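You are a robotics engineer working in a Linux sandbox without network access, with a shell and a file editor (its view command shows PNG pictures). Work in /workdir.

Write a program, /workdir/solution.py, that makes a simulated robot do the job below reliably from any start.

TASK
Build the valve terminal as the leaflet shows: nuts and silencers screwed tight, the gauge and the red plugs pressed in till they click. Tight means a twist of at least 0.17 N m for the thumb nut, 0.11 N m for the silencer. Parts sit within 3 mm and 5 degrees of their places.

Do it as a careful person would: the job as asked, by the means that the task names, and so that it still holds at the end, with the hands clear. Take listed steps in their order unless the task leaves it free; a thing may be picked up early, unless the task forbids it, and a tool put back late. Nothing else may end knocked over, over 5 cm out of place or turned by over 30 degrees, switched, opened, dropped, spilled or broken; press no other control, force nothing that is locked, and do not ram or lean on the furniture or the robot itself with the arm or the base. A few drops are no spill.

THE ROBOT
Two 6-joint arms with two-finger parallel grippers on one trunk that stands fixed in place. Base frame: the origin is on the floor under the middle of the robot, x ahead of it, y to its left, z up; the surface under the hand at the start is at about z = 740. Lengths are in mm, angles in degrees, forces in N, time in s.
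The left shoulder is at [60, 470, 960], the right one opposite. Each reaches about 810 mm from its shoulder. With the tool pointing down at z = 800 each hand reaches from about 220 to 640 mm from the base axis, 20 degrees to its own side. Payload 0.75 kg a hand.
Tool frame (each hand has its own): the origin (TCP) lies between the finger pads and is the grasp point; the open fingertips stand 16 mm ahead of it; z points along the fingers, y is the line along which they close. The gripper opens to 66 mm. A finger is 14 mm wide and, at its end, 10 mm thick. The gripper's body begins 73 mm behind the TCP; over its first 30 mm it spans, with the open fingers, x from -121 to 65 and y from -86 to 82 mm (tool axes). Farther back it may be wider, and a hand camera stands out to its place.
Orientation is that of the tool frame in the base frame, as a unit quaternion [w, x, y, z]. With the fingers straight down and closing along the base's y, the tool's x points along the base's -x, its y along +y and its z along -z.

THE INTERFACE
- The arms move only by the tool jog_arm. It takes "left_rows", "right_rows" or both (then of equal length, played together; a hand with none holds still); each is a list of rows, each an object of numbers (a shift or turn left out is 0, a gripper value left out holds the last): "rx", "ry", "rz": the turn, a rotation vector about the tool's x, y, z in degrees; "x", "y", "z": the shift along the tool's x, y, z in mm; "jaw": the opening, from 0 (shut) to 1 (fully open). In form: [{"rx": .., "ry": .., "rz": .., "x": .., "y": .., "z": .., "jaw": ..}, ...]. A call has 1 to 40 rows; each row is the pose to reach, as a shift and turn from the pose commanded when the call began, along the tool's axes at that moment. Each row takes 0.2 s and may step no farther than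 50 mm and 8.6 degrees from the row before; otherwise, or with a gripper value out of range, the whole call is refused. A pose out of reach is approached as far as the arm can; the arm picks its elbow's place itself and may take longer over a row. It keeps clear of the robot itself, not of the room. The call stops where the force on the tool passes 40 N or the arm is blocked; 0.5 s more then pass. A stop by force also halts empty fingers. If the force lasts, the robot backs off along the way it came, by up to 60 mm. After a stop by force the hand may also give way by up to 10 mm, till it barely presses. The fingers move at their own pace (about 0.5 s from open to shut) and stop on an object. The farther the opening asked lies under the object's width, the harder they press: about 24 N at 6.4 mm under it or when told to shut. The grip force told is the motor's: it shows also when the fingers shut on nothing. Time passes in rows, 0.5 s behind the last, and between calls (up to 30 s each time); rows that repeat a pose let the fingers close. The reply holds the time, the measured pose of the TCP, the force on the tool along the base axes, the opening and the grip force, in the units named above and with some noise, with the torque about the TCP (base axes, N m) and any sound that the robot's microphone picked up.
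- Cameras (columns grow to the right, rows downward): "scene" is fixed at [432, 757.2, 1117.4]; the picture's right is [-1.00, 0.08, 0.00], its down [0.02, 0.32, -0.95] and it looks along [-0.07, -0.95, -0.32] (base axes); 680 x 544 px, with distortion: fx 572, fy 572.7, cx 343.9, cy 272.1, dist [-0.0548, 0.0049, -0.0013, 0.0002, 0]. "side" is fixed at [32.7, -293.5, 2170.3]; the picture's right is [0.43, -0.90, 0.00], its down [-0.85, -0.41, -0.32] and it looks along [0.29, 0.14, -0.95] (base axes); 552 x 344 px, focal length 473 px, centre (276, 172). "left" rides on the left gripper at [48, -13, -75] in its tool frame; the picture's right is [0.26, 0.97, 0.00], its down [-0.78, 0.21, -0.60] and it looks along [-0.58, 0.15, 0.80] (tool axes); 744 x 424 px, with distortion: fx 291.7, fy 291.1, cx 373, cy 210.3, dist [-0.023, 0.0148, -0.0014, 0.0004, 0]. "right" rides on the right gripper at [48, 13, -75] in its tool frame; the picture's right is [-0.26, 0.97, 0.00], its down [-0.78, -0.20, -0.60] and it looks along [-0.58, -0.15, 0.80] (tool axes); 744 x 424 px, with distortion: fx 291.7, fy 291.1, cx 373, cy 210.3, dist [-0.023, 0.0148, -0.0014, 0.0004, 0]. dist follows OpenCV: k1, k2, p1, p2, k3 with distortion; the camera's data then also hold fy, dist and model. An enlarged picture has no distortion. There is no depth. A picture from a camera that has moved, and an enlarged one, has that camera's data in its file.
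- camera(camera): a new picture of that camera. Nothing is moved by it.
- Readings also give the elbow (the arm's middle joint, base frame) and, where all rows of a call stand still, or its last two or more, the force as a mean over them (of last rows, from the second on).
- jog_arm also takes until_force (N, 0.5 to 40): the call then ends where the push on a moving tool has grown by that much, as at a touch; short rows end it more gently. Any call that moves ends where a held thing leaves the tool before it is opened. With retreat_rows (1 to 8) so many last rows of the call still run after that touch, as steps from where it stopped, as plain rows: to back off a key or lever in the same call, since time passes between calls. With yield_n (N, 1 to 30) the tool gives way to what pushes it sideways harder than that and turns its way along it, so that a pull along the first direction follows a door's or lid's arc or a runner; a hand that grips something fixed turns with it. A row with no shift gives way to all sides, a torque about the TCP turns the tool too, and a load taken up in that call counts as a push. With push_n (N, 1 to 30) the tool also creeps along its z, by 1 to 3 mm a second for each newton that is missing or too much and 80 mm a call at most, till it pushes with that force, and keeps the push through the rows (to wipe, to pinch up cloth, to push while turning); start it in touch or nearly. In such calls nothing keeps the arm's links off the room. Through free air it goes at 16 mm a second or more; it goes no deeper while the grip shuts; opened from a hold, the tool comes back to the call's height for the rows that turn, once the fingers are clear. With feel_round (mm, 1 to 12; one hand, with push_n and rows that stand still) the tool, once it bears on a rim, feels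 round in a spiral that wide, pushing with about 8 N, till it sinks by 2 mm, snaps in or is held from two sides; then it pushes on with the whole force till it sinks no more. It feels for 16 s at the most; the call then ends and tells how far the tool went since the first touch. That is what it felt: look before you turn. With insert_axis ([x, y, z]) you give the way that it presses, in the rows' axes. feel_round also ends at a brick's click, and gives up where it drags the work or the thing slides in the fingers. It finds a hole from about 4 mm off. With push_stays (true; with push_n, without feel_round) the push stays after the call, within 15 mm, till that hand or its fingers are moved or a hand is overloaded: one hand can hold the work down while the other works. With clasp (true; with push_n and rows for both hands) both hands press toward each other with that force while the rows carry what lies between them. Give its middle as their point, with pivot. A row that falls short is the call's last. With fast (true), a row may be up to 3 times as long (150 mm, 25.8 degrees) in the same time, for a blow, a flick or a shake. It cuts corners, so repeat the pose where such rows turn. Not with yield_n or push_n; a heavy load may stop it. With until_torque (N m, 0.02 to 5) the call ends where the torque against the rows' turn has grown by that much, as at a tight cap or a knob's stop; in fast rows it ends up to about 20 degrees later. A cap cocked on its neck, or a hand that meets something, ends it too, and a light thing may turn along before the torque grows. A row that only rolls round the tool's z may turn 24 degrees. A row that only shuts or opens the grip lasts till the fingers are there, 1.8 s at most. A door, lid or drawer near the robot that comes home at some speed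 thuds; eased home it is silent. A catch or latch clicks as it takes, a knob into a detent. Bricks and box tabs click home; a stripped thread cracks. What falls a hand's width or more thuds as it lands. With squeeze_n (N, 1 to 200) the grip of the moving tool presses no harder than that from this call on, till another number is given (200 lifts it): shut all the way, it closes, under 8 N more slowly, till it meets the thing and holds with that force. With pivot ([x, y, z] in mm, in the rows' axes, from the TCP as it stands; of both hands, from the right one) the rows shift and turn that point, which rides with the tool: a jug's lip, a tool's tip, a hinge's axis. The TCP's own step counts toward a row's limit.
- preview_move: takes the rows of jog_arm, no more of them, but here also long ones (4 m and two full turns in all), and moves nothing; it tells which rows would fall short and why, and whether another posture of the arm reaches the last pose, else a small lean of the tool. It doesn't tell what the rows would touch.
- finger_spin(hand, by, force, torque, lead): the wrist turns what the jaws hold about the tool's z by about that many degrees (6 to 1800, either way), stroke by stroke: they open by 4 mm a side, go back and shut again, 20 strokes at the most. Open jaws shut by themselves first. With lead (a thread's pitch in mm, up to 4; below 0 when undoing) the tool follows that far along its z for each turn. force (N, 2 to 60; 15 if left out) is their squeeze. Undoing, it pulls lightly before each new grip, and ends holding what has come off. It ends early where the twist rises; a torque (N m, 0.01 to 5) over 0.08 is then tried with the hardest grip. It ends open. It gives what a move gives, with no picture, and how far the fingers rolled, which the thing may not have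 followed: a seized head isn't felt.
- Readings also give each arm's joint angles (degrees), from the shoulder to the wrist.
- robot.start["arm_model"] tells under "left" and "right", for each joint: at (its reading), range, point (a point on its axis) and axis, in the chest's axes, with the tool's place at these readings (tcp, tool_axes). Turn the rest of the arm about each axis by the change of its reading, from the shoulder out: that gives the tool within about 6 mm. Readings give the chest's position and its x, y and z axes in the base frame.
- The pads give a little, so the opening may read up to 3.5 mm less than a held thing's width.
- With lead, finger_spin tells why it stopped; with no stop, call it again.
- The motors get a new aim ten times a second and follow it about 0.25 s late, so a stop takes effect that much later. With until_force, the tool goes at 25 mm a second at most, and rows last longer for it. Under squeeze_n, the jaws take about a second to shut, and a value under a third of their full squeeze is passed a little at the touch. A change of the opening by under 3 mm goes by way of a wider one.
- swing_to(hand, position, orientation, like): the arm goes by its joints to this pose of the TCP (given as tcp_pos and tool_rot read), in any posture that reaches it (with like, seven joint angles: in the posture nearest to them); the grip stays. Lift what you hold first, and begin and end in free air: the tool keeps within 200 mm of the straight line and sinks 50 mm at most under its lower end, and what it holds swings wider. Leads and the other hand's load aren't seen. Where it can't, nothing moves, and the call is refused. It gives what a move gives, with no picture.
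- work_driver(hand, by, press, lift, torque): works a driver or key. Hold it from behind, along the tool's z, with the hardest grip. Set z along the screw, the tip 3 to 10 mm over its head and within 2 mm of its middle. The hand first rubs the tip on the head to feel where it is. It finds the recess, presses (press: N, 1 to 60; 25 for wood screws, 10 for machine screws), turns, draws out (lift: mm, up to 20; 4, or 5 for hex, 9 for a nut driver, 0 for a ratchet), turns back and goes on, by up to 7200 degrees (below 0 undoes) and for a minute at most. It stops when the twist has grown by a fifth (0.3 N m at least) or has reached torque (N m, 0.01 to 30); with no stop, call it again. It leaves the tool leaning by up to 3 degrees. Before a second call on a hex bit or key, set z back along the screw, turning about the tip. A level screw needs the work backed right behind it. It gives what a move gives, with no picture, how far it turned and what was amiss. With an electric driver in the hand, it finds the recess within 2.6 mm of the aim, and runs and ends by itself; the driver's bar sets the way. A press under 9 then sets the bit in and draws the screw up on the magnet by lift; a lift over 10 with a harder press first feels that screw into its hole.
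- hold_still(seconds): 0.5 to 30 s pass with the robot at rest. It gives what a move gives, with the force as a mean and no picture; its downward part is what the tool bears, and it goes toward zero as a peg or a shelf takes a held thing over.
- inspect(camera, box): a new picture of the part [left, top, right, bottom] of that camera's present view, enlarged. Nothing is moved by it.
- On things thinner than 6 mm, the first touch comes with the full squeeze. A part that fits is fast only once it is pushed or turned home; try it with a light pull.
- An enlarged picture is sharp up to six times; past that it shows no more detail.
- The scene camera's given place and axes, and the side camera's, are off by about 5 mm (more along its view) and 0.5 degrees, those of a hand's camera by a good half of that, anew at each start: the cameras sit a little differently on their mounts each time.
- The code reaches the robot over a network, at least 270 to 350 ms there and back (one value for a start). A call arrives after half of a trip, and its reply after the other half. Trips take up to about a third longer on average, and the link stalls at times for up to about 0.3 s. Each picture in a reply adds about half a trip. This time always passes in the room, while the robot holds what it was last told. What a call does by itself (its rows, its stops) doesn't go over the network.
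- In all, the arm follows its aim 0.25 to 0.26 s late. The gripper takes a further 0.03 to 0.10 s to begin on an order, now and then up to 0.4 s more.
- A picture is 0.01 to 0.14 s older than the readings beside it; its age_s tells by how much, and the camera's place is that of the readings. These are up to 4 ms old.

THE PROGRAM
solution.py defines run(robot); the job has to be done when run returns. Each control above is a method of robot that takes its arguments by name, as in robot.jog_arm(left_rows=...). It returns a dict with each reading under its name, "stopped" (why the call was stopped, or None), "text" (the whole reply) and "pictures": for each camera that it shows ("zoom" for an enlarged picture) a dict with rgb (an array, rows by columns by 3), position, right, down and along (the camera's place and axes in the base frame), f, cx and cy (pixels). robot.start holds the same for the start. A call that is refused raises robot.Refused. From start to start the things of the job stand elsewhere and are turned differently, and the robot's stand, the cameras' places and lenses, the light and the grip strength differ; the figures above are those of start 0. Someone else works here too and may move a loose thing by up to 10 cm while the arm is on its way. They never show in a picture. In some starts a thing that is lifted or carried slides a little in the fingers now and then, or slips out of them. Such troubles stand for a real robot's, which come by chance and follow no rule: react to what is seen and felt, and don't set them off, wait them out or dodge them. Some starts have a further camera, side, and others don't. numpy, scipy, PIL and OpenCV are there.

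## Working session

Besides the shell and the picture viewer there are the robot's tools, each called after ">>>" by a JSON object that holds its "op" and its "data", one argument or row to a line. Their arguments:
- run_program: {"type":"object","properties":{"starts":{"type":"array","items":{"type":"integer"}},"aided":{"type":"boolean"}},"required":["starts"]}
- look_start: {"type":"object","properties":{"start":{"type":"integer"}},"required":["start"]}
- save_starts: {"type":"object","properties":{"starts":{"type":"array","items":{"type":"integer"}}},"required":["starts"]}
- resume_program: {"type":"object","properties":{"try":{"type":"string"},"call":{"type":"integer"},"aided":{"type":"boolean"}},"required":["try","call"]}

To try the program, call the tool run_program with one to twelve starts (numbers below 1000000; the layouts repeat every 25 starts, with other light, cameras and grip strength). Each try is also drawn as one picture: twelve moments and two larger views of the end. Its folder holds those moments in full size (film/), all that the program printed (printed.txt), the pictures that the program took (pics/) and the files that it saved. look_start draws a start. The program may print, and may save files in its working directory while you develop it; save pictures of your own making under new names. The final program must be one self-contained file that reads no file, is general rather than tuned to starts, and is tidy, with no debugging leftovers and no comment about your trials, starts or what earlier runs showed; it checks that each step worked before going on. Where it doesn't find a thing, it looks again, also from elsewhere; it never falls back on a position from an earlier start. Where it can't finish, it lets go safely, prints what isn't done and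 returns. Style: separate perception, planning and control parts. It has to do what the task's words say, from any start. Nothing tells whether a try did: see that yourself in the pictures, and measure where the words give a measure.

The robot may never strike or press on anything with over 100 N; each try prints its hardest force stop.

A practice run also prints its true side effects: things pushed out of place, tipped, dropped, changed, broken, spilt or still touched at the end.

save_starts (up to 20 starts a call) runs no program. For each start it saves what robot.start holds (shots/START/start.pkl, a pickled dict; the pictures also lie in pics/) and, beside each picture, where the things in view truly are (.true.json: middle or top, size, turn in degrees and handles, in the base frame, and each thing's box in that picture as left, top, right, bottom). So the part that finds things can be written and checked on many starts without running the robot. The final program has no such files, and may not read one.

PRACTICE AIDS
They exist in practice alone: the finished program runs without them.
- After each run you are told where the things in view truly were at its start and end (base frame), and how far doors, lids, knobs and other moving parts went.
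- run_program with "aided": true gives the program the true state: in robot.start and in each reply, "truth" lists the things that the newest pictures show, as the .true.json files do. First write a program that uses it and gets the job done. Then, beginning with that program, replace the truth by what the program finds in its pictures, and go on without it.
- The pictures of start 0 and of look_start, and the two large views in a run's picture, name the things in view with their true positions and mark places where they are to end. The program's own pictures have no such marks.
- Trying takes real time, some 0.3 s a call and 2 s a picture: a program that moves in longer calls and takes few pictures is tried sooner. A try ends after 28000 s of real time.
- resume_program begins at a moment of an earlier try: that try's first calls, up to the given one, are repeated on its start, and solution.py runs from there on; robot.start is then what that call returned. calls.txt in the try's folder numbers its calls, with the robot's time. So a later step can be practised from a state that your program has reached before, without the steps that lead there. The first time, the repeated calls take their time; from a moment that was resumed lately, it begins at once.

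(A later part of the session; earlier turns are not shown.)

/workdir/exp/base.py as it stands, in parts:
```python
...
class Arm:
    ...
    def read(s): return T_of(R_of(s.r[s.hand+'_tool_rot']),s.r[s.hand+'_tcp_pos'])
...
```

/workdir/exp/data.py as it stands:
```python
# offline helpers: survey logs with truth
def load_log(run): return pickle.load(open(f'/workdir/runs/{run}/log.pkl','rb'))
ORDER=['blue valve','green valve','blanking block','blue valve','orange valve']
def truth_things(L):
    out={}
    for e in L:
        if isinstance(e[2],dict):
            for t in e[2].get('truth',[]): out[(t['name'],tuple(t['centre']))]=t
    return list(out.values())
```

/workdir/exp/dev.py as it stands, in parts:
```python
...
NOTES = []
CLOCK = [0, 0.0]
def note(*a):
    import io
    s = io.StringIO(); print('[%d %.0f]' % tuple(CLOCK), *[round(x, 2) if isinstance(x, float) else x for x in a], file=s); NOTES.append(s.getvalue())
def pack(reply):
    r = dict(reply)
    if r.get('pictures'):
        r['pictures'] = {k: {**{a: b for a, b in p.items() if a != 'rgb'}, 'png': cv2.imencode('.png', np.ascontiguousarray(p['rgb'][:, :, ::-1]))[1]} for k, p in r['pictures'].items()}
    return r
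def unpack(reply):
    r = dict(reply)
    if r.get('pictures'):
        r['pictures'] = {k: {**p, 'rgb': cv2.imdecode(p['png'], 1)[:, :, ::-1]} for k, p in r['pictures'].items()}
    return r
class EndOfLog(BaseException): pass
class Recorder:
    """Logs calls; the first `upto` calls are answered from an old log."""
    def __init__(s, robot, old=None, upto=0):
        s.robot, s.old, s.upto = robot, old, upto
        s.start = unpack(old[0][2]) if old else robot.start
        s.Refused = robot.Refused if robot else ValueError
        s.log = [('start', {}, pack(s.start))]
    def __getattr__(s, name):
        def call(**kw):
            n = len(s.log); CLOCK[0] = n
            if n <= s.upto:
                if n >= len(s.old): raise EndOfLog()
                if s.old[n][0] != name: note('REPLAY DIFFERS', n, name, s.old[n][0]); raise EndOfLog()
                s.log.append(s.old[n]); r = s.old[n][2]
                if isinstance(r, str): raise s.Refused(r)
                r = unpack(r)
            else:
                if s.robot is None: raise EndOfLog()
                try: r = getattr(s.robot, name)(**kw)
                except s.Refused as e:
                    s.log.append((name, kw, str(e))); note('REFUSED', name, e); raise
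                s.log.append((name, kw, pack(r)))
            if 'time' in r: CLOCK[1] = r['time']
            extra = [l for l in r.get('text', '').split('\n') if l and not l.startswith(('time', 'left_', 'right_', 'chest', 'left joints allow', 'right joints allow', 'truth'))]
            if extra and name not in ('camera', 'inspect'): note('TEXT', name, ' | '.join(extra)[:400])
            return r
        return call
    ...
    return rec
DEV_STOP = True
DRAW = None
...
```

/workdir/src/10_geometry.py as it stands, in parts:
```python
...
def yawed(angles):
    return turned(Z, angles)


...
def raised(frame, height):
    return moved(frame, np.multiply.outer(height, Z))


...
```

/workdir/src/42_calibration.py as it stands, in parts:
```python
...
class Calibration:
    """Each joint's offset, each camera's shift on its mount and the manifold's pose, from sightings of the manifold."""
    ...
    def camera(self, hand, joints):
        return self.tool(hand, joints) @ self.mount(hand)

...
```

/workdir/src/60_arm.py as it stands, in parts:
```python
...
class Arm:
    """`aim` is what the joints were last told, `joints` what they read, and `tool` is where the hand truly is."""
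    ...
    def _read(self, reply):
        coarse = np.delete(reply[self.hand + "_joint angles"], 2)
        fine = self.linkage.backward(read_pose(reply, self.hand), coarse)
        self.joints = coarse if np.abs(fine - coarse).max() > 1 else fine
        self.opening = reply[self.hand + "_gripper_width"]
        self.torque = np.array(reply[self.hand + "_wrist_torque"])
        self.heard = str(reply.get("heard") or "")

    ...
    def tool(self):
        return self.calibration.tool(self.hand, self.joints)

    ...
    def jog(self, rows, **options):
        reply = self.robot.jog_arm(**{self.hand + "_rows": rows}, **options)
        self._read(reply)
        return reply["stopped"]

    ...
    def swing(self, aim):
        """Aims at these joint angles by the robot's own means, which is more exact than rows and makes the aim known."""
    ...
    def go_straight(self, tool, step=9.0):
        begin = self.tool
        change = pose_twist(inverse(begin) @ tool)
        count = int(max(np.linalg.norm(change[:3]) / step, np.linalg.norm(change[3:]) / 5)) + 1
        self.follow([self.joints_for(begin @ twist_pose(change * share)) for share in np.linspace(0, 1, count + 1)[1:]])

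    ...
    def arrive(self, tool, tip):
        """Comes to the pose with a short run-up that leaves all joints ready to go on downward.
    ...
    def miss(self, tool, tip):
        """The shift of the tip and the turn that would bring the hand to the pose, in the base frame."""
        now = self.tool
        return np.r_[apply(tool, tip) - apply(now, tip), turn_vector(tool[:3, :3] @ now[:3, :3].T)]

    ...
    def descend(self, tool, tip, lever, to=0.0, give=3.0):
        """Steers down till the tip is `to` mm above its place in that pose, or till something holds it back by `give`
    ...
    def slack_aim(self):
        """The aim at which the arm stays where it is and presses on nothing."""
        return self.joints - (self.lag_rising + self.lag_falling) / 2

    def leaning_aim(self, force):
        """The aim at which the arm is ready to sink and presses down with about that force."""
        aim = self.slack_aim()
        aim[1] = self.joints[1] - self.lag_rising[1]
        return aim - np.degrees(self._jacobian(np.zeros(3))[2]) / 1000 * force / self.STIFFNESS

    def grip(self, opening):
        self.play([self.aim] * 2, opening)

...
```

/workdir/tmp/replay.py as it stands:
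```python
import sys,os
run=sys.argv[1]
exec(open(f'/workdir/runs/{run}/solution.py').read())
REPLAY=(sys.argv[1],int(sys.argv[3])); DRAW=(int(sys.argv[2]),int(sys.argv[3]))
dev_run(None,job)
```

```bash
cd /workdir && ./nt 022_start5 0 1000 "steer|match|arrive|fit|held|seen|gripped|so far: [0-9]*, the hardest at [0-9]* N$" | cut -c1-170 | tail -n +6
```

```text
[42 119] leaflet [756.01 -153.88 739.57] 12.07 0.78
[45 148] pick left 1.0 [-0. 1.71 28.38 119.27 119.27 -15.7] 54 66.0 [329.19 195.29 767.94] [0.21 -0.16 -0.97]
[78 192] offset [0.1 -0.53 -0.33 -0. -0.27 0.]
[84 201] check blue valve [0.09 -0.06 0.85 -0.27 -0.56 0.5]
[84 201] DONE blue valve
[89 212] pick left 3.18 [-0. 3.86 36.39 119.27 119.27 -15.7] 54 66.0 [345.82 107.21 775.95] [-0.23 0.11 -0.97]
[129 262] offset [-0.04 -0.8 -0.19 -0.63 -0.12 0.05]
[135 271] check green valve [-0.01 0.63 0.66 0.47 -0.19 0.06]
[135 271] DONE green valve
[139 280] pick left 5.64 [-3.3 0. 27.72 0. 150. 0.] 22 38.0 [635.36 164.76 767.28] [0.5 -0.04 -0.87]
[164 317] set down 1.22
[173 339] pick right 1.59 [-1.71 0. 28.38 0. 165. 0.] 22 38.0 [285.5 112.4 768.74] [-0. 0.26 -0.97]
[208 386] offset [-1.56 0.64 1.52 -0.24 0.42 0.49]
[214 395] check blue valve [0.03 0.18 0.11 -0.37 0.08 0.97]
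[214 395] DONE blue valve
[218 410] pick left 4.12 [-0. -0. 28.6 -127.28 127.28 0.] 54 66.0 [469.37 125.13 768.16] [0. -0. -1.]
[242 445] set down 1.09
[251 466] pick right 1.45 [-0. -1.71 28.38 -119.27 119.27 15.7] 54 66.0 [286.02 111.72 769.21] [0.13 0.22 -0.97]
[288 514] offset [0.7 0.44 0. 0.66 -0.09 0.32]
[294 526] check orange valve [-0.21 -0.67 0.96 -0.96 -0.2 -0.05]
[294 526] DONE orange valve
[299 540] pick left 3.16 [-0. 2.53 28.1 114.93 114.93 -22.86] 54 66.0 [535.74 248.54 767.66] [0.27 -0.27 -0.92]
[333 584] offset [0.8 -1.19 2.65 -6.16 0.29 0.59]
[349 606] offset [2.35 -1.44 10.9 0.09 -0.82 -0.32]
[369 629] offset [0.75 -1.93 2.47 -6.12 0.53 0.1]
[394 660] offset [-0.96 -4.39 1.08 -0.95 0.62 1.36]
[415 686] offset [-1.09 -3.01 1.86 0.82 0.57 1.11]
[430 704] offset [0.02 -1.39 10.48 -0.15 -0.09 -0.52]
[430 704] TROUBLE the blanking block does not go in
[440 726] set down 1.11
[464 781] leaflet [752.09 -138.57 739.66] 13.88 0.73
[468 809] pick right 2.58 [-0. -4.25 32.26 -114.93 114.93 22.86] 54 66.0 [288.18 106.91 771.88] [-0.19 0.33 -0.92]
[508 859] offset [0.12 5.49 1.12 3.28 0.23 0.06]
[534 891] offset [0.76 6.58 0.85 10.13 -0.44 -1.09]
[557 920] offset [0.51 4.77 1.09 2.57 0.26 0.53]
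[576 944] offset [0.4 0.13 5.95 -4.83 -0.45 0.52]
[596 969] offset [1.65 1.44 6.04 1.92 -0.02 -0.1]
[615 992] offset [1.07 -1.11 7.78 0.93 0.19 -0.36]
[615 992] TROUBLE the blanking block does not go in
[626 1011] set down 0.15
[651 1071] leaflet [754.27 -146.84 739.65] 13.05 0.76
[654 1093] pick right 0.06 [-0. -0. 28.6 -127.28 127.28 0.] 54 66.0 [469.03 -186.76 768.21] [0. 0. -1.]
[692 1140] offset [0.41 -0.06 -0.18 -1.42 -0.24 0.05]
[698 1150] check blanking block [0.67 0.12 -0.48 -0.67 -0.35 1.39]
[698 1150] DONE blanking block
[700 1156] pick right 4.62 [-0. -0. 21.1 -127.28 127.28 0.] 16 66.0 [506.1 -96.06 760.71] [-0. 0. -1.]
[720 1185] offset [0.41 0.16 22.54 -0.06 -0.76 -0.64]
[731 1198] offset [-0.77 -0.93 23.12 0.05 0.19 -0.09]
[741 1210] offset [1.76 0.09 22.16 0.08 0.06 0.17]
[758 1229] offset [0.19 0.29 -0.64 0.05 0.53 -0.04]
[763 1236] check clamp bar [-0.09 0.08 -0.93 0.16 -0.6 0.32]
[763 1236] DONE clamp bar
[767 1245] pick right 2.27 [-0. -0. 18.6 -127.28 127.28 0.] 24.4 40.4 [517.27 -229.51 758.21] [0. 0. -1.]
[794 1279] offset [0.96 0.77 6.23 1.34 -0.11 -0.08]
[794 1279] window -130.0 200.0
[796 1285] stroke 200.0 0.06 inf 4.31 [-1.12 -3.31] 23.2 
[802 1299] stroke 300.0 0.06 0.02 2.6 [-0.83 -2.8] 23.3 
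[808 1312] stroke 300.0 0.05 0.01 1.79 [-0.65 -2.38] 23.6 
[814 1326] stroke 300.0 0.05 0.06 1.58 [-1.05 -2.58] 23.2 
[820 1339] stroke 300.0 0.07 0.05 1.27 [-1.15 -2.97] 23.1 
[826 1353] stroke 300.0 0.07 0.02 -1.84 [-0.66 -1.85] 23.6 
[832 1366] stroke 300.0 0.03 0.03 -2.85 [-0.65 -2.25] 23.5 
[838 1380] stroke 300.0 0.07 0.01 -2.85 [-0.38 -0.64] 24.0 
[844 1393] TEXT jog_arm stops so far: 1, the hardest at 40 N | stopped in row 15 (right hand): the force on the tool passed its limit at 40 N (the readings are from after
[845 1394] TROUBLE the right arm did not get where it should (stopped in row 15 (right hand): the force on the tool passed its limit at 40 N (the readings are from after 
[868 1453] leaflet [753.94 -147.15 739.78] 13.04 0.76
[871 1467] pick right 2.22 [-0. 0. 18.6 0. 180. 0.] 24.4 40.4 [282.5 -396.15 758.35] [0. 0. -1.]
[896 1522] offset [-4.66 1.15 19.21 0.01 -0.12 0.2]
[909 1554] offset [-2.71 1.26 19.89 -0.74 0.17 -0.59]
[922 1585] offset [-3.21 -0.84 19.6 -0.11 -0.55 -1.41]
[932 1606] TEXT jog_arm the right tool went since the first touch: [-0.2, -0.7, 0.1] | stops so far: 2, the hardest at 40 N | stopped in row 3 (right hand): the force on 
[935 1607] offset [0.03 -1.22 19.85 -0.46 -1.22 -1.]
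[948 1640] offset [0.3 -0.2 19.84 -0.84 -1.31 -1.99]
[957 1654] TEXT swing_to stops so far: 3, the hardest at 40 N | stopped (right hand): the force on the tool passed its limit at 40 N (the readings are from after the stop
[958 1655] TROUBLE the right arm did not get where it should (stopped (right hand): the force on the tool passed its limit at 40 N (the readings are from after the stop);
```

```bash
cd /workdir && cat > tmp/show.py <<'E'
import sys,pickle,numpy as np
sys.path.insert(0,'/workdir/tmp')
from logs import load
L=load(sys.argv[1]); h=sys.argv[4] if len(sys.argv)>4 else 'right'
f=lambda v:' '.join('%g'%x for x in v)
for n in range(int(sys.argv[2]),min(len(L),int(sys.argv[3])+1)):
    name,kw,r=L[n]
    if isinstance(r,str): print(n,name,r); continue
    if name in('camera','inspect'): continue
    rows=kw.get(h+'_rows',[])
    print(n,name[:3],len(rows) or '',' '.join('%s%.3g'%(k,v) for k,v in {**(rows[0] if rows else {}),**(rows[-1] if rows else {})}.items() if abs(v)>.05 or k=='jaw'),' '.join('%s=%s'%(k,v) for k,v in kw.items() if 'rows' not in k and name!='swing_to'),'|',f(r[h+'_tcp_pos']),'F',f(r[h+'_force']),'T',f(r[h+'_wrist_torque']),'w',r[h+'_gripper_width'],'q5',r[h+'_joint angles'][-1],r.get('heard') or '')
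E
cat > tmp/logs.py <<'E'
import pickle,glob
def load(run):
    L=[]
    with open(glob.glob('/workdir/runs/%s*/log.pkl'%run)[0],'rb') as f:
        while True:
            try: x=pickle.load(f)
            except EOFError: return L
            if isinstance(x,list): return x
            L.append(x)
E
./py tmp/show.py 022_start5 790 846 right
```

```text
790 swi    | 364.1 -2.6 847.7 F 6.2 11.8 10.3 T -0.36 0.15 0.06 w 23.3 q5 -33.9 
791 swi    | 364.9 -2.3 840 F 7.3 11.3 10.7 T -0.23 0.19 0.07 w 23.3 q5 -33.9 
792 swi    | 365 -2.3 840 F 0 3.2 8.8 T -0.18 -0.31 0.09 w 23.2 q5 -33.9 
795 swi    | 365 -2.3 839.9 F -14.3 -21.6 1.8 T 0.42 -0.38 -0.01 w 23.2 q5 -33.9 
796 jog 11 rz200  | 365.4 0.1 839.1 F 10.3 16.6 8.8 T -0.23 0.51 0.05 w 23.2 q5 165.8 
797 swi    | 365.3 0.1 839.2 F -12.8 -20.3 -6.2 T 0.33 -0.28 0.04 w 23.2 q5 165.8 
798 jog 2 jaw0.491  | 365.3 0.1 839.2 F 0.1 0.5 0.1 T 0.07 -0.07 0.02 w 32.3 q5 165.8 
799 jog 15 rz-300  | 364.9 -0.5 838.7 F -4.5 -7.8 -1.3 T -0.12 0.2 -0.02 w 32.3 q5 -134.1 
800 jog 2 jaw0  | 365.3 -0.8 838.8 F 9.4 15.1 4.7 T -0.46 0.23 -0.02 w 23.4 q5 -134.1 
801 swi    | 365.3 -0.8 838.8 F 7.5 9.7 11.3 T -0.3 0.3 0 w 23.4 q5 -134.1 
802 jog 15 rz300  | 365.1 -0.4 837.4 F -4.2 -7.2 5 T 0.04 0.42 0.05 w 23.3 q5 165.5 
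803 swi    | 365 -0.4 837.4 F -11 -18.7 -0.2 T 0.42 -0.25 -0.02 w 23.3 q5 165.5 
804 jog 2 jaw0.491  | 365 -0.4 837.4 F 1.3 0.2 0.8 T 0.01 -0.06 0.01 w 32.2 q5 165.5 
805 jog 15 rz-300  | 364.7 -0.4 837.6 F 1.3 2 -0.3 T -0.28 0.07 -0.01 w 32.2 q5 -134.5 
806 jog 2 jaw0  | 364.9 -0.8 837.7 F -14.1 -20.3 0 T 0.62 -0.3 -0.02 w 23.6 q5 -134.5 
807 swi    | 365 -0.8 837.6 F -4.6 -8.8 7 T 0 0.14 0 w 23.6 q5 -134.5 
808 jog 15 rz300  | 364.9 -0.8 836.6 F -3.1 -4.4 4.8 T 0 0.39 0.04 w 23.6 q5 165.2 
809 swi    | 364.9 -0.8 836.6 F -11.5 -16.3 -0.7 T 0.46 -0.22 0.03 w 23.6 q5 165.2 
810 jog 2 jaw0.491  | 364.9 -0.9 836.5 F 0.9 1.2 0.1 T 0.06 -0.04 -0.02 w 32.5 q5 165.2 
811 jog 15 rz-300  | 365.2 -0.8 837.7 F -9.7 -15.1 -1.4 T 0.24 -0.16 -0.06 w 32.5 q5 -134.7 
812 jog 2 jaw0  | 365.3 -0.8 837.9 F -10.9 -17.1 0.2 T 0.56 -0.23 -0.01 w 23.2 q5 -134.8 
813 swi    | 365.4 -0.8 837.8 F -5.2 -7.7 6 T 0.15 0.03 0 w 23.2 q5 -134.8 
814 jog 15 rz300  | 365.3 -0.6 836.4 F 10.8 17.4 11.4 T -0.3 0.31 0.05 w 23.2 q5 164.6 
815 swi    | 365.1 -0.6 836.5 F -11.9 -17.2 -0.5 T 0.08 -0.09 0.02 w 23.2 q5 164.7 
816 jog 2 jaw0.491  | 365.1 -0.7 836.4 F 1 0.4 0.9 T 0.07 -0.06 0.02 w 32.2 q5 164.7 
817 jog 15 rz-300  | 366 -0.4 837.6 F 9 13.9 2.4 T -0.37 0.22 -0.05 w 32.2 q5 -135.3 
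818 jog 2 jaw0  | 366.2 -0.8 837.5 F 4.2 4.9 1.2 T 0 -0.07 0 w 23.1 q5 -135.3 
819 swi    | 366.2 -0.8 837.5 F -4.1 -6.2 7 T -0.1 0.17 -0.03 w 23.1 q5 -135.3 
820 jog 15 rz300  | 365.4 -0.2 836.1 F 2.4 5.3 7.3 T -0.22 0.33 0.07 w 23.1 q5 163.8 
821 swi    | 365.3 -0.2 836.2 F -11.8 -18.4 0.6 T 0.31 -0.2 0.05 w 23.1 q5 164.0 
822 jog 2 jaw0.491  | 365.3 -0.2 836.1 F 0.6 1.2 0.2 T 0.03 -0.08 0.02 w 32.5 q5 164.0 
823 jog 15 rz-300  | 364.5 -1 834.2 F -0.5 0.2 -1.3 T 0.27 -0.17 -0.02 w 32.5 q5 -136.2 
824 jog 2 jaw0  | 364.6 -1.1 834.1 F 13.7 22.1 4.3 T -0.4 0.23 0.03 w 23.5 q5 -136.3 
825 swi    | 364.7 -1 834.1 F 7.2 10.8 11.6 T -0.22 0.37 0 w 23.5 q5 -136.3 
826 jog 15 rz300  | 364.9 -1.3 833 F -6 -9.1 5.6 T 0.07 0.07 0.07 w 23.6 q5 163.2 
827 swi    | 364.9 -1.3 833 F -11.4 -17.2 0.3 T 0.33 -0.44 -0.03 w 23.6 q5 163.4 
828 jog 2 jaw0.491  | 364.8 -1.3 833 F 1.8 2.8 0.6 T 0.02 -0.11 0.02 w 32.3 q5 163.4 
829 jog 15 rz-300  | 364.7 -0.9 832.2 F -5.8 -9.7 -0.7 T 0.26 -0.14 -0.03 w 32.3 q5 -136.7 
830 jog 2 jaw0  | 364.3 -0.8 832.6 F 8.4 14.6 3.5 T -0.39 0.22 -0.01 w 23.4 q5 -136.8 
831 swi    | 364.3 -0.8 832.6 F -6.4 -5.9 5.7 T -0.11 0.09 0.01 w 23.4 q5 -136.8 
832 jog 15 rz300  | 364.9 -0.9 832 F -9 -13.6 3.9 T 0.38 -0.32 0.02 w 23.5 q5 162.8 
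833 swi    | 364.9 -0.9 832 F -11.2 -14.7 -2 T 0.31 -0.61 0 w 23.5 q5 162.8 
834 jog 2 jaw0.491  | 364.9 -0.9 831.9 F 2.4 2.9 0.9 T 0.03 -0.08 -0.02 w 32.3 q5 162.8 
835 jog 15 rz-300  | 364.9 0.1 834 F -1.3 0.4 1.5 T -0.12 0.06 -0.01 w 32.3 q5 -137.3 
836 jog 2 jaw0  | 365.6 -0.7 834 F 3.6 5.6 3.9 T -0.25 -0.03 0.01 w 23.4 q5 -137.4 
837 swi    | 365.6 -0.7 834 F -5.6 -7.4 6.7 T -0.05 0.01 -0.02 w 23.4 q5 -137.4 
838 jog 15 rz300  | 364.6 -2.5 832 F 6.1 7.4 10.9 T -0.26 0.21 0.07 w 24.0 q5 162.0 
839 swi    | 364.5 -2.6 832.1 F -11.7 -15.8 0.2 T 0.22 -0.59 -0.02 w 24.0 q5 162.1 
840 jog 2 jaw0.491  | 364.4 -2.7 832 F 2.9 1.6 0 T -0.05 -0.09 0.03 w 32.0 q5 162.1 
841 jog 15 rz-300  | 364.6 -2 832.5 F 5 8.1 0.4 T -0.01 0 -0.04 w 32.0 q5 -137.8 
842 jog 2 jaw0  | 363.8 -1.3 832.4 F -7.1 -7.8 0 T 0.3 -0.25 -0.05 w 23.9 q5 -138.1 
843 swi    | 364 -1.2 832.4 F 7.8 13 9.7 T -0.39 0.37 -0.01 w 23.9 q5 -138.1 
844 jog 15 rz300  | 370.2 -17.2 831.2 F -1.7 -5.2 3.9 T 0.26 -0.07 -0.01 w 12.7 q5 126.2 
845 swi    | 370.4 -17.3 831.2 F 13.3 19.7 7.1 T -0.23 0.17 -0.01 w 12.2 q5 125.8 
846 jog 5 x-1.11 y-0.604 z-40.2 rx-0.93 ry0.883 rz0.106  | 372.5 -18.1 850.7 F 7.3 10.5 3.9 T -0.37 0.23 -0.01 w 0.0 q5 125.9 
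```

```bash
cd /workdir && ./nt 022_start7 0 1000 "steer|match|arrive|fit|held|seen|gripped|pick|check|DONE|so far: [0-9]*, the hardest at [0-9]* N$" | cut -c1-130 | tail -n +7; cat tmp/r3.txt; ls tmp/v | wc -l
```

```text
[77 186] offset [1.55 0.38 0.25 0.59 -0.1 -0.43]
[129 258] offset [0.81 -1.94 0.65 -3.19 0.05 -0.29]
[153 288] offset [0.85 -0.18 0.36 -0.63 0.14 0.27]
[189 347] set down -0.18
[227 402] offset [0.94 -0.34 0.49 -0.63 -0.37 0.46]
[261 455] set down 0.25
[309 530] offset [0.75 0.51 0.78 0.91 -0.82 1.03]
[360 616] offset [-0.5 -0.76 -0.6 -1.79 0.59 -0.4]
[393 670] offset [-0.49 -0.27 1. 1.38 0.34 0.4]
[429 727] offset [0.76 1.6 5.99 0.17 -1.7 0.47]
[429 727] window -205.0 130.0
[431 734] stroke 130.0 0.03 inf 5.24 [-0.37 -1.55] 24.0 
[437 747] stroke 300.0 0.07 0.04 4.33 [-0.86 -1.25] 24.0 
[443 760] stroke 300.0 0.1 0.04 3.94 [-1.46 -0.95] 23.9 
[449 773] stroke 300.0 0.06 0.04 3.9 [-1.76 -0.58] 23.9 
[455 787] stroke 300.0 0.09 0.27 -1.36 [13.23 14.53] 0.0 
[461 800] stroke 300.0 0.05 0.03 -3.83 [15.85 15.13] 0.0 
[467 813] stroke 300.0 0.03 0.2 -7.6 [17.55 14.55] 0.0 
[473 826] stroke 300.0 0.08 0.13 -11.21 [18.35 14.53] 0.0 
[479 839] stroke 300.0 0.13 0.17 -12.25 [18.56 14.01] 0.0 
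[485 852] stroke 300.0 -0.03 0.1 -15.8 [23.03 17.] 0.1 
[491 865] stroke 300.0 0.18 0.16 -18.7 [23.05 15.9] 0.2 
[501 879] TROUBLE the thumb nut does not sit right
[521 931] leaflet [797.2 -65.77 740.12] 4.69 0.79
[550 983] set down 0.58
[581 1056] TEXT jog_arm the left tool went since the first touch: [1.0, 0.7, 0.0]
[584 1057] offset [-1.16 0.87 21.64 -0.13 -0.05 0.42]
[596 1090] TEXT jog_arm the left tool went since the first touch: [-0.2, -0.1, -0.1]
[599 1091] offset [1.12 0.99 22.03 -1.13 0.21 1.67]
[610 1122] TEXT jog_arm the left tool went since the first touch: [2.8, -0.4, -0.1]
[613 1124] offset [-2.06 3.28 21.11 -1.08 0.02 -0.44]
[625 1156] TEXT jog_arm the left tool went since the first touch: [0.5, 1.4, -0.1]
[628 1158] offset [-0.33 -0.89 21.56 -1.54 0.35 -1.57]
[640 1190] TEXT jog_arm the left tool went since the first touch: [-0.2, 1.7, -0.1]
[643 1191] offset [-1.27 -2.02 21.67 -1.72 0.11 -1.24]
[654 1222] TEXT jog_arm the left tool went since the first touch: [-1.3, 2.6, -0.1]
[657 1224] offset [1.8 -1.66 21.09 -1.6 0.16 -1.37]
[657 1224] TROUBLE the thumb nut does not go in
[666 1244] set down -1.16
[690 1300] leaflet [799.57 -67.18 740.28] 4.17 0.81
[707 1336] TEXT jog_arm stops so far: 1, the hardest at 40 N | stopped in row 20 (left hand): the force on the tool passed its lim
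[708 1337] TROUBLE the left arm did not get where it should (stopped in row 20 (left hand): the force on the tool passed its limit
0
```

```bash
cd /workdir && ./py tmp/show.py 022_start7 443 456 left; ps aux | grep replay | head -3; ls tmp/v | wc -l; grep -l "finger_spin\|def screw" runs/01*/solution.py | head; grep -h "stroke\|spin" runs/01[2-6]*/notes.txt | cut -c1-170 | tail -14
```

```text
443 jog 15 rz300  | 415 49.1 837.6 F -4.6 6.1 3.4 T -0.01 0.03 0.1 w 23.9 q5 -167.2 
444 swi    | 415 49.1 837.6 F 7.9 -9.1 2 T 0.4 0.21 0.01 w 23.9 q5 -167.4 
445 jog 2 jaw0.491  | 414.8 49.1 837.5 F 7.1 -8.7 0.9 T 0.37 0.17 -0.03 w 32.8 q5 -167.4 
446 jog 15 rz-300  | 415.2 48.1 838.9 F 0.8 -1.7 -0.1 T 0.02 0.04 -0.04 w 32.8 q5 132.4 
447 jog 2 jaw0  | 414.5 47.9 839 F 5.2 -6 2.3 T -0.03 0.21 -0.01 w 23.8 q5 132.7 
448 swi    | 414.5 47.9 839 F -1.5 1.9 6.4 T 0.27 0.15 0.02 w 23.8 q5 132.7 
449 jog 15 rz300  | 415.3 48.7 837.6 F -4.3 5.3 2.9 T 0.17 0.17 0.06 w 23.9 q5 -166.9 
450 swi    | 415.3 48.6 837.6 F -2.7 4.7 0.1 T -0.43 -0.17 -0.04 w 23.9 q5 -166.9 
451 jog 2 jaw0.491  | 415.2 48.6 837.5 F 6.9 -10.4 1.3 T 0.34 0.14 0 w 33.0 q5 -166.9 
452 jog 15 rz-300  | 401.9 35.2 835.8 F 5.6 -21.3 -0.9 T 0.32 0.28 -0.27 w 33.0 q5 131.9 
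453 jog 2 jaw0  | 403.1 33.6 835.9 F 0.9 -15.5 -4 T -0.42 -0.12 -0.11 w 0.0 q5 132.8 
454 swi    | 402.7 33.2 836 F -13.2 15.1 1.9 T -0.1 0.08 0 w 0.0 q5 132.7 
455 jog 15 rz300  | 400.3 33.5 832.2 F -6.6 6.7 3.8 T 0.06 0.21 0.09 w 0.0 q5 -166.9 
456 swi    | 400.4 33.5 832.1 F 3 -5 -0.1 T 0.32 0.14 -0.01 w 0.0 q5 -166.9 
agent     5278  0.0  0.0   4320  2688 ?        S    15:16   0:00 grep replay
0
runs/010_start0/solution.py
```

```bash
cd /workdir && ./nt 022_start5 312 335 "zzz" | cut -c1-120;  ./nt 022_start5 495 509 "zzz" | cut -c1-120
```

```text
[312 557] fit blanking block 0.89 712 [0.19 0.49 3.46 -0.24 -0.22 0.52]
[312 557] held [0.78 -0.06 3.41 0.41 0.24 0.39]
[315 564] fit manifold 0.83 922 [-0.62 -0.14 -0.34 0.17 -0.11 -0.08]
[315 564] fit blanking block 0.94 706 [0.1 0.02 -0.14 1.17 -0.08 0.01]
[315 564] held [0.42 -0.07 -0.27 0.07 -1.17 -0.01]
[317 569] arrive [1.6 -1.68 5.86 -0.45 -0.49 0.35] [-0.06 0.44 0.18 0.31 0.15 -0.47] [0.15 0.65 0.11 -0.08 0.29 -0.22]
[318 570] steer [-0.97 -0.13 -2.92 -0.03 -0.03 -0.13]
[319 571] steer [-0.84 -0.42 -0. 0.07 0.03 -0.1]
[320 572] steer [0.36 0.03 0.95 0.25 -0.32 -0.09]
[321 573] steer [0.79 -1.35 1.5 0. -0.38 0.02]
[323 573] fit manifold 0.75 609 [0.07 0.18 -0.21 0.12 -0.06 -0.03]
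[323 573] fit blanking block 0.92 455 [0.24 0.19 -0.05 -0.41 -0.44 -0.37]
[323 573] held [-0.37 -0.06 0.08 0.26 0.4 -0.52]
[324 577] steer [0.95 -1.26 0.33 0.23 -0.03 0.46]
[325 578] steer [-1.07 1.6 -1.71 1.06 0.44 0.38]
[326 579] steer [-0.2 0.03 2.21 0.99 0.29 0.1]
[327 580] steer [-0.32 0.09 -1.17 1.07 0.36 0.09]
[328 581] steer [-0.04 0.2 -1.2 1.07 0.2 0.13]
[329 582] steer [-0.09 0.16 -2.2 0.99 0.28 0.11]
[330 583] steer [-0.27 0.44 -2.1 1.15 0.28 0.11]
[331 584] steer [-0.7 0.85 -2.21 0.99 0.25 -0.06]
[333 584] fit manifold 0.73 510 [0.39 0.13 -0.21 0.13 0.02 -0.02]
[333 584] fit blanking block 0.71 195 [0.4 -0.4 2.22 -5.16 0.61 0.57]
[333 584] held [-0.73 -0.6 2.55 -0.35 5.17 0.7]
[333 584] offset [0.8 -1.19 2.65 -6.16 0.29 0.59]
[496 846] fit manifold 0.83 508 [0.09 -0.17 0.01 -0.02 -0.07 -0.03]
[496 846] fit blanking block 0.78 495 [0.02 -0.14 0.03 -0.17 0.01 0.15]
[496 846] held [-0.04 0.04 0.06 0.06 -0.17 0.14]
[497 849] steer [-0.07 0.05 -0.59 0.04 -0.25 0.17]
[498 850] steer [-1.21 -0.58 -0.33 -0.38 0.49 0.11]
[499 852] steer [-0.87 -0.71 -1.9 -0.45 0.41 0.09]
[500 853] steer [0.26 -0.62 -0.58 -0.53 0.18 -0.02]
[501 854] steer [0.2 -0.54 -0.4 -0.59 0.11 -0.11]
[502 855] steer [0.11 -0.84 -1.25 -0.59 0.11 -0.12]
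[503 856] steer [0.05 -0.7 -0.99 -0.51 0. 0.03]
[504 857] steer [0.09 -0.76 -2.09 -0.44 -0.1 0.18]
[505 858] steer [-0.07 -0.89 -2. -0.52 -0.19 0.25]
[506 859] steer [-0.26 -0.96 -2.21 -0.68 -0.2 0.25]
[508 859] fit manifold 0.84 410 [0.03 -0.17 -0.23 -0.04 -0.04 -0.03]
[508 859] fit blanking block 0.84 328 [-0.21 4.52 0.39 2.59 0.07 0.3]
[508 859] held [3.05 -0.11 -0.97 0.14 2.59 0.26]
[508 859] offset [0.12 5.49 1.12 3.28 0.23 0.06]
```

```bash
cd /workdir && pkill -f replay.py; python3 - <<'E'
p='/workdir/exp/dev.py'; s=open(p).read()
a=s.index('class Recorder:'); b=s.index('DEV_STOP = True')
s=s[:a]+'''def load_log(run):
    import glob
    with open(glob.glob('/workdir/runs/%s*/log.pkl' % run)[0], 'rb') as f:
        while True:
            try: x = pickle.load(f)
            except EOFError: return
            if isinstance(x, list): yield from x
            else: yield x
class Recorder:
    """Logs calls; the first `upto` calls are answered from an old log."""
    def __init__(s, robot, old=None, upto=0):
        s.robot, s.old, s.upto, s.n = robot, old, upto, 0
        s.start = unpack(next(old)[2]) if old else robot.start
        s.Refused = robot.Refused if robot else ValueError
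        s.file = open('log.pkl', 'wb') if robot else None
        s.write(('start', {}, pack(s.start)))
    def write(s, entry):
        s.n += 1
        if s.file: pickle.dump(entry, s.file); s.file.flush()
    def __getattr__(s, name):
        def call(**kw):
            n = s.n; CLOCK[0] = n
            if n <= s.upto:
                entry = next(s.old, None)
                if entry is None: raise EndOfLog()
                if entry[0] != name: note('REPLAY DIFFERS', n, name, entry[0]); print(NOTES[-1]); raise EndOfLog()
                s.write(entry); r = entry[2]
                if isinstance(r, str): raise s.Refused(r)
                r = unpack(r)
            else:
                if s.robot is None: raise EndOfLog()
                try: r = getattr(s.robot, name)(**kw)
                except s.Refused as e:
                    s.write((name, kw, str(e))); note('REFUSED', name, e); raise
                s.write((name, kw, pack(r)))
            if 'time' in r: CLOCK[1] = r['time']
            extra = [l for l in r.get('text', '').split('\\n') if l and not l.startswith(('time', 'left_', 'right_', 'chest', 'left joints allow', 'right joints allow', 'truth', 'stops so far'))]
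            if extra and name not in ('camera', 'inspect'): note('TEXT', name, ' | '.join(extra)[:400])
            return r
        return call
REPLAY = None
def dev_run(robot, job):
    old, upto = (load_log(REPLAY[0]), REPLAY[1]) if REPLAY else (None, 0)
    rec = Recorder(robot, old, upto)
    try: job(rec)
    except EndOfLog: pass
    except Exception: note(traceback.format_exc()); print(traceback.format_exc()[-400:])
    finally:
        note('CPU', time.process_time())
        if robot is not None: open('notes.txt', 'w').write(''.join(NOTES))
    return rec
'''+s[b:]
s=s.replace("for a, b in p.items() if a != 'rgb'}, 'png': cv2.imencode('.png', np.ascontiguousarray(p['rgb'][:, :, ::-1]))[1]}","for a, b in p.items() if a != 'rgb'}, 'png': cv2.imencode('.png', np.ascontiguousarray(p['rgb'][:, :, ::-1]), [cv2.IMWRITE_PNG_COMPRESSION, 1])[1]}")
open(p,'w').write(s)
E
cat > exp/n1.py <<'E'
def job(robot):
    S = unpack(next(load_log('022_start7'))[2]); C = Calibration(S); A = Arm.__new__(Arm)
    A.robot, A.hand, A.calibration, A.linkage = robot, 'left', C, C.linkages['left']
    A._read(robot.start if 'left_tcp_pos' in robot.start else robot.hold_still(seconds=0.5))
    A.aim, A.way = A.joints, np.ones(6)
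    A.lag_rising = np.array([-0.15, 0.25, -0.1, -0.25, -0.25, -0.25]); A.lag_falling = np.array([0.15, 2.3, 0.85, 0.25, 0.25, 0.25])
    def st(tag): note(tag, A.tool[:3, 3], 'q5', A.joints[5], 'T', A.torque[2], 'w', A.opening, A.heard)
    def truth():
        r = robot.camera(camera='scene')
        note('   truth', [(t['name'][:5], t['centre'], t['yaw'], t['tilt']) for t in r.get('truth', []) if t['name'] in ('clamp bar', 'thumb nut') and t['centre'][2] > 790])
    def roll(by): A.swing(A.aim + np.r_[0, 0, 0, 0, 0, by * A.linkage.sense[5]])
    A.swing(A.slack_aim()); st('start'); truth()
    by = 130
    for k in range(10):
        A.swing(A.leaning_aim(1.5) if k < 1 else A.slack_aim())
        if k < 3: roll(by); stop = None
        else:
            n = int(np.ceil(by / 22)); stop = A.jog([{'rz': by * min(i + 1, n) / n} for i in range(n + 1)], until_torque=0.12)
        st('fwd %d' % k); truth()
        if stop:
            for j in range(4):
                A.swing(A.slack_aim()); st('slack')
                if abs(A.joints[5]) > 160: break
                roll(8); st('more'); truth()
        A.swing(A.slack_aim()); A.grip(40); st('open')
        by = 290; A.swing(np.r_[A.aim[:5], 125]); st('back')
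        A.grip(0); st('shut')
        if stop: 
            for j in range(3):
                A.swing(A.slack_aim()); roll(20); st('again'); truth()
            break
    A.swing(A.slack_aim()); A.grip(40)
E
./mk exp/n1.py
```

```text
(no output)
```

>>> {"op": "resume_program", "data": {
  "try": "022_start7",
  "call": 427,
  "aided": true
}}

```text
start 7: the program ran to its end; ended at 824 s after 60 calls; force stops 0; side effects: none; picture: runs/023_start7/film.png
truly, at the start (base frame, mm): solenoid valve middle [676.0, 257.0, 763.0], turned -120.0 degrees; solenoid valve middle [348.0, 157.0, 763.0], turned 170.0 degrees; blanking block middle [458.0, 190.0, 757.0], turned 45.0 degrees; solenoid valve middle [448.0, 264.0, 763.0], turned -25.0 degrees; solenoid valve middle [397.0, 180.0, 763.0], turned 179.0 degrees; clamp bar middle [584.0, 91.0, 745.0], turned -47.0 degrees; thumb nut middle [317.0, 37.0, 749.0], turned -149.0 degrees; silencer middle [507.0, -80.0, 762.0], turned 109.0 degrees; blanking plug middle [387.0, -522.0, 754.0], turned 85.0 degrees; thumb nut middle [573.0, -110.0, 749.0], turned -166.0 degrees; silencer middle [400.0, -296.0, 762.0], turned -171.0 degrees; blanking plug middle [316.0, -268.0, 754.0], turned -150.0 degrees; pressure gauge middle [562.0, -205.0, 757.0], turned 75.0 degrees
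truly, at the end (base frame, mm): solenoid valve middle [424.0, -66.0, 799.0], turned -90.0 degrees; solenoid valve middle [424.0, -10.0, 799.0], turned -92.0 degrees; blanking block middle [424.0, -38.0, 793.0], turned -90.0 degrees; solenoid valve middle [448.0, 45.0, 787.0], turned -30.0 degrees; solenoid valve middle [424.0, -94.0, 799.0], turned -89.0 degrees; clamp bar middle [474.0, -13.0, 796.0], turned -48.0 degrees; thumb nut middle [414.0, 52.0, 828.0], turned 28.0 degrees; silencer middle [507.0, -80.0, 762.0], turned 109.0 degrees; blanking plug middle [387.0, -522.0, 754.0], turned 85.0 degrees; thumb nut middle [573.0, -110.0, 749.0], turned -166.0 degrees; silencer middle [400.0, -296.0, 762.0], turned -171.0 degrees; blanking plug middle [316.0, -268.0, 754.0], turned -150.0 degrees; pressure gauge middle [562.0, -205.0, 757.0], turned 75.0 degrees; leaflet middle [803.0, -67.0, 873.0], turned -85.0 degrees
```

```bash
cd /workdir; ./nt 023 0 1000 zzz | cut -c1-200
```

```text
[1 720] start [414.6 48.9 839.2] q5 -37.52 T 0.0 w 23.6 
[2 720] truth [('clamp', [414.0, -38.0, 811.0], -90.0, 0), ('thumb', [414.0, 52.0, 831.0], 140.0, 0)]
[4 725] fwd 0 [414.4 49.4 838.4] q5 -167.19 T 0.12 w 23.6 
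[5 725] truth [('clamp', [414.0, -38.0, 811.0], -90.0, 0), ('thumb', [414.0, 52.0, 831.0], 7.0, 0)]
[7 728] open [414.4 49.2 838.2] q5 -167.35 T 0.04 w 40.3 
[8 733] back [413.8 48.6 839.5] q5 124.44 T -0.03 w 40.3 
[9 734] shut [414.5 49. 839.6] q5 124.84 T -0.05 w 23.6 
[11 740] fwd 1 [415.3 49.1 838.7] q5 -164.74 T 0.01 w 23.6 
[12 740] truth [('clamp', [414.0, -38.0, 811.0], -90.0, 0), ('thumb', [414.0, 52.0, 830.0], 74.0, 0)]
[14 743] open [415.4 48.7 838.6] q5 -164.78 T 0.01 w 39.6 
[15 748] back [415.4 48.9 839.] q5 124.94 T -0.04 w 39.6 
[16 750] shut [414.8 48.7 839.] q5 124.93 T 0.02 w 24.0 
[18 756] fwd 2 [415.7 48.7 838.4] q5 -164.89 T 0.04 w 23.9 
[19 756] truth [('clamp', [414.0, -38.0, 811.0], -90.0, 0), ('thumb', [414.0, 52.0, 829.0], 147.0, 0)]
[21 759] open [415.7 48.4 838.4] q5 -164.88 T -0.03 w 39.9 
[22 764] back [408.6 43.2 836.2] q5 124.44 T -0.07 w 39.4 
[23 766] shut [413.4 45.2 836.2] q5 124.64 T -0.08 w 23.5 
[25 773] fwd 3 [417.8 47.1 835.3] q5 -165.08 T 0.07 w 23.1 
[26 773] truth [('clamp', [456.0, 130.0, 797.0], 62.0, 13), ('thumb', [414.0, 52.0, 829.0], -52.0, 0)]
[28 777] open [418.3 47.3 835.2] q5 -165.14 T -0.03 w 40.2 
[29 782] back [417.3 46.9 832.8] q5 124.69 T -0.01 w 40.2 
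[30 783] shut [413.9 46.7 832.9] q5 124.92 T -0.1 w 23.7 
[32 790] TEXT jog_arm stopped in row 13 (left hand): the torque grew by the amount asked; the commanded pose is now the measured one
[32 790] fwd 4 [414.3 49.5 832.5] q5 -107.75 T -0.11 w 23.5 
[33 790] truth [('clamp', [491.0, 8.0, 798.0], -29.0, 9), ('thumb', [414.0, 52.0, 828.0], 123.0, 0)]
[34 792] slack [414.4 49.4 832.4] q5 -107.33 T 0.08 w 23.5 
[35 793] more [414.4 49.4 832.4] q5 -115.17 T 0.0 w 23.5 
[36 793] truth [('clamp', [485.0, -1.0, 797.0], -37.0, 10), ('thumb', [414.0, 52.0, 828.0], 115.0, 0)]
[37 795] slack [414.3 49.5 832.4] q5 -115.42 T 0.04 w 23.5 
[38 796] more [414.3 49.5 832.5] q5 -122.54 T 0.1 w 23.5 
[39 796] truth [('clamp', [478.0, -10.0, 796.0], -43.0, 10), ('thumb', [414.0, 52.0, 828.0], 108.0, 0)]
[40 798] slack [414.4 49.5 832.4] q5 -122.66 T 0.02 w 23.5 
[41 799] more [414.4 49.5 832.4] q5 -130.36 T 0.06 w 23.4 
[42 799] truth [('clamp', [474.0, -13.0, 796.0], -47.0, 10), ('thumb', [414.0, 52.0, 828.0], 100.0, 0)]
[43 801] slack [414.3 49.6 832.4] q5 -130.52 T 0.0 w 23.4 
[44 802] more [414.3 49.6 832.4] q5 -137.94 T 0.01 w 23.4 
[45 802] truth [('clamp', [474.0, -13.0, 796.0], -47.0, 10), ('thumb', [414.0, 52.0, 828.0], 92.0, 0)]
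[47 805] open [414.8 49.9 832.5] q5 -138.07 T 0.01 w 39.8 
[48 810] back [415. 49.4 832.8] q5 124.67 T -0.07 w 39.8 
[49 811] shut [414.6 49.1 832.7] q5 125.04 T -0.03 w 23.9 
[51 814] again [414.7 49. 832.6] q5 105.59 T 0.12 w 23.8 
[52 814] truth [('clamp', [474.0, -13.0, 796.0], -48.0, 10), ('thumb', [414.0, 52.0, 828.0], 71.0, 0)]
[54 817] again [414.7 49.1 832.6] q5 85.87 T 0.05 w 23.9 
[55 817] truth [('clamp', [474.0, -13.0, 796.0], -48.0, 10), ('thumb', [414.0, 52.0, 828.0], 51.0, 0)]
[57 820] again [413.8 49.7 832.4] q5 67.4 T 0.34 w 23.9 
[58 820] truth [('clamp', [474.0, -14.0, 796.0], -48.0, 10), ('thumb', [414.0, 52.0, 828.0], 28.0, 0)]
[60 823] CPU 3.25
```

```bash
cd /workdir
cat > exp/n1.py <<'E'
def job(robot):
    S = unpack(next(load_log('022_start7'))[2]); C = Calibration(S); A = Arm.__new__(Arm)
    A.robot, A.hand, A.calibration, A.linkage = robot, 'left', C, C.linkages['left']
    A._read(robot.start if 'left_tcp_pos' in robot.start else robot.hold_still(seconds=0.5))
    A.aim, A.way = A.joints, np.ones(6)
    A.lag_rising = np.array([-0.15, 0.25, -0.1, -0.25, -0.25, -0.25]); A.lag_falling = np.array([0.15, 2.3, 0.85, 0.25, 0.25, 0.25])
    def st(tag): note(tag, A.tool[:3, 3], 'q5', A.joints[5], 'T', A.torque[2], 'w', A.opening, A.heard)
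    def truth():
        r = robot.camera(camera='scene')
        note('   truth', [(t['name'][:5], t['centre'][2], t['yaw'], t['tilt']) for t in r.get('truth', []) if t['name'] in ('clamp bar', 'thumb nut') and t['centre'][2] > 790])
    def roll(by): A.swing(A.aim + np.r_[0, 0, 0, 0, 0, by * A.linkage.sense[5]])
    A.swing(A.slack_aim()); st('start'); T0 = A.tool
    A.swing(A.leaning_aim(1.5)); roll(130); st('fwd'); turned_by = 130
    def regrip():
        A.swing(A.slack_aim()); A.grip(40)
        A.swing(np.r_[A.aim[:5], 150]); st('back')
        T = raised(T0, 8 - min(turned_by / 360, 6)) @ yawed(-37.5 - 150)
        m = A.miss(T, np.zeros(3))
        if not -3 < m[2] < 1.5 or np.hypot(*m[:2]) > 2.5:
            A.go_straight(raised(T, 16)); A.arrive(raised(T, 12), np.zeros(3)); A.descend(T, np.zeros(3), 20); st('again')
        A.grip(0); st('shut')
    for k in range(6):
        regrip(); A.swing(A.slack_aim()); roll(305); turned_by += 305; st('fwd %d' % turned_by)
        if k > 3: truth()
    for k in range(2):
        regrip()
        for j in range(10):
            A.swing(A.slack_aim()); roll(30); turned_by += 30; st('fwd %d' % turned_by); truth()
            if A.torque[2] > 0.2: break
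        else: continue
        break
    for j in range(4):
        if A.joints[5] < -150: break
        roll(10); st('more'); truth()
    A.swing(A.slack_aim()); A.grip(40); A.go_straight(raised(A.tool, 40)); truth()
E
./mk exp/n1.py
```

```text
(no output)
```

>>> {"op": "resume_program", "data": {
  "try": "022_start7",
  "call": 427,
  "aided": true
}}

```text
start 7: the program ran to its end; ended at 936 s after 137 calls; force stops 0; side effects: none; picture: runs/024_start7/film.png
truly, at the start (base frame, mm): solenoid valve middle [676.0, 257.0, 763.0], turned -120.0 degrees; solenoid valve middle [348.0, 157.0, 763.0], turned 170.0 degrees; blanking block middle [458.0, 190.0, 757.0], turned 45.0 degrees; solenoid valve middle [448.0, 264.0, 763.0], turned -25.0 degrees; solenoid valve middle [397.0, 180.0, 763.0], turned 179.0 degrees; clamp bar middle [584.0, 91.0, 745.0], turned -47.0 degrees; thumb nut middle [317.0, 37.0, 749.0], turned -149.0 degrees; silencer middle [507.0, -80.0, 762.0], turned 109.0 degrees; blanking plug middle [387.0, -522.0, 754.0], turned 85.0 degrees; thumb nut middle [573.0, -110.0, 749.0], turned -166.0 degrees; silencer middle [400.0, -296.0, 762.0], turned -171.0 degrees; blanking plug middle [316.0, -268.0, 754.0], turned -150.0 degrees; pressure gauge middle [562.0, -205.0, 757.0], turned 75.0 degrees
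truly, at the end (base frame, mm): solenoid valve middle [424.0, -66.0, 799.0], turned -90.0 degrees; solenoid valve middle [424.0, -10.0, 799.0], turned -90.0 degrees; blanking block middle [424.0, -38.0, 793.0], turned -90.0 degrees; solenoid valve middle [424.0, 18.0, 799.0], turned -88.0 degrees; solenoid valve middle [424.0, -94.0, 799.0], turned -89.0 degrees; clamp bar middle [413.0, -38.0, 815.0], turned -90.0 degrees; thumb nut middle [414.0, 52.0, 824.0], turned 110.0 degrees; silencer middle [507.0, -80.0, 762.0], turned 109.0 degrees; blanking plug middle [387.0, -522.0, 754.0], turned 85.0 degrees; thumb nut middle [573.0, -110.0, 749.0], turned -166.0 degrees; silencer middle [400.0, -296.0, 762.0], turned -171.0 degrees; blanking plug middle [316.0, -268.0, 754.0], turned -150.0 degrees; pressure gauge middle [562.0, -205.0, 757.0], turned 75.0 degrees; leaflet middle [803.0, -67.0, 873.0], turned -85.0 degrees
```

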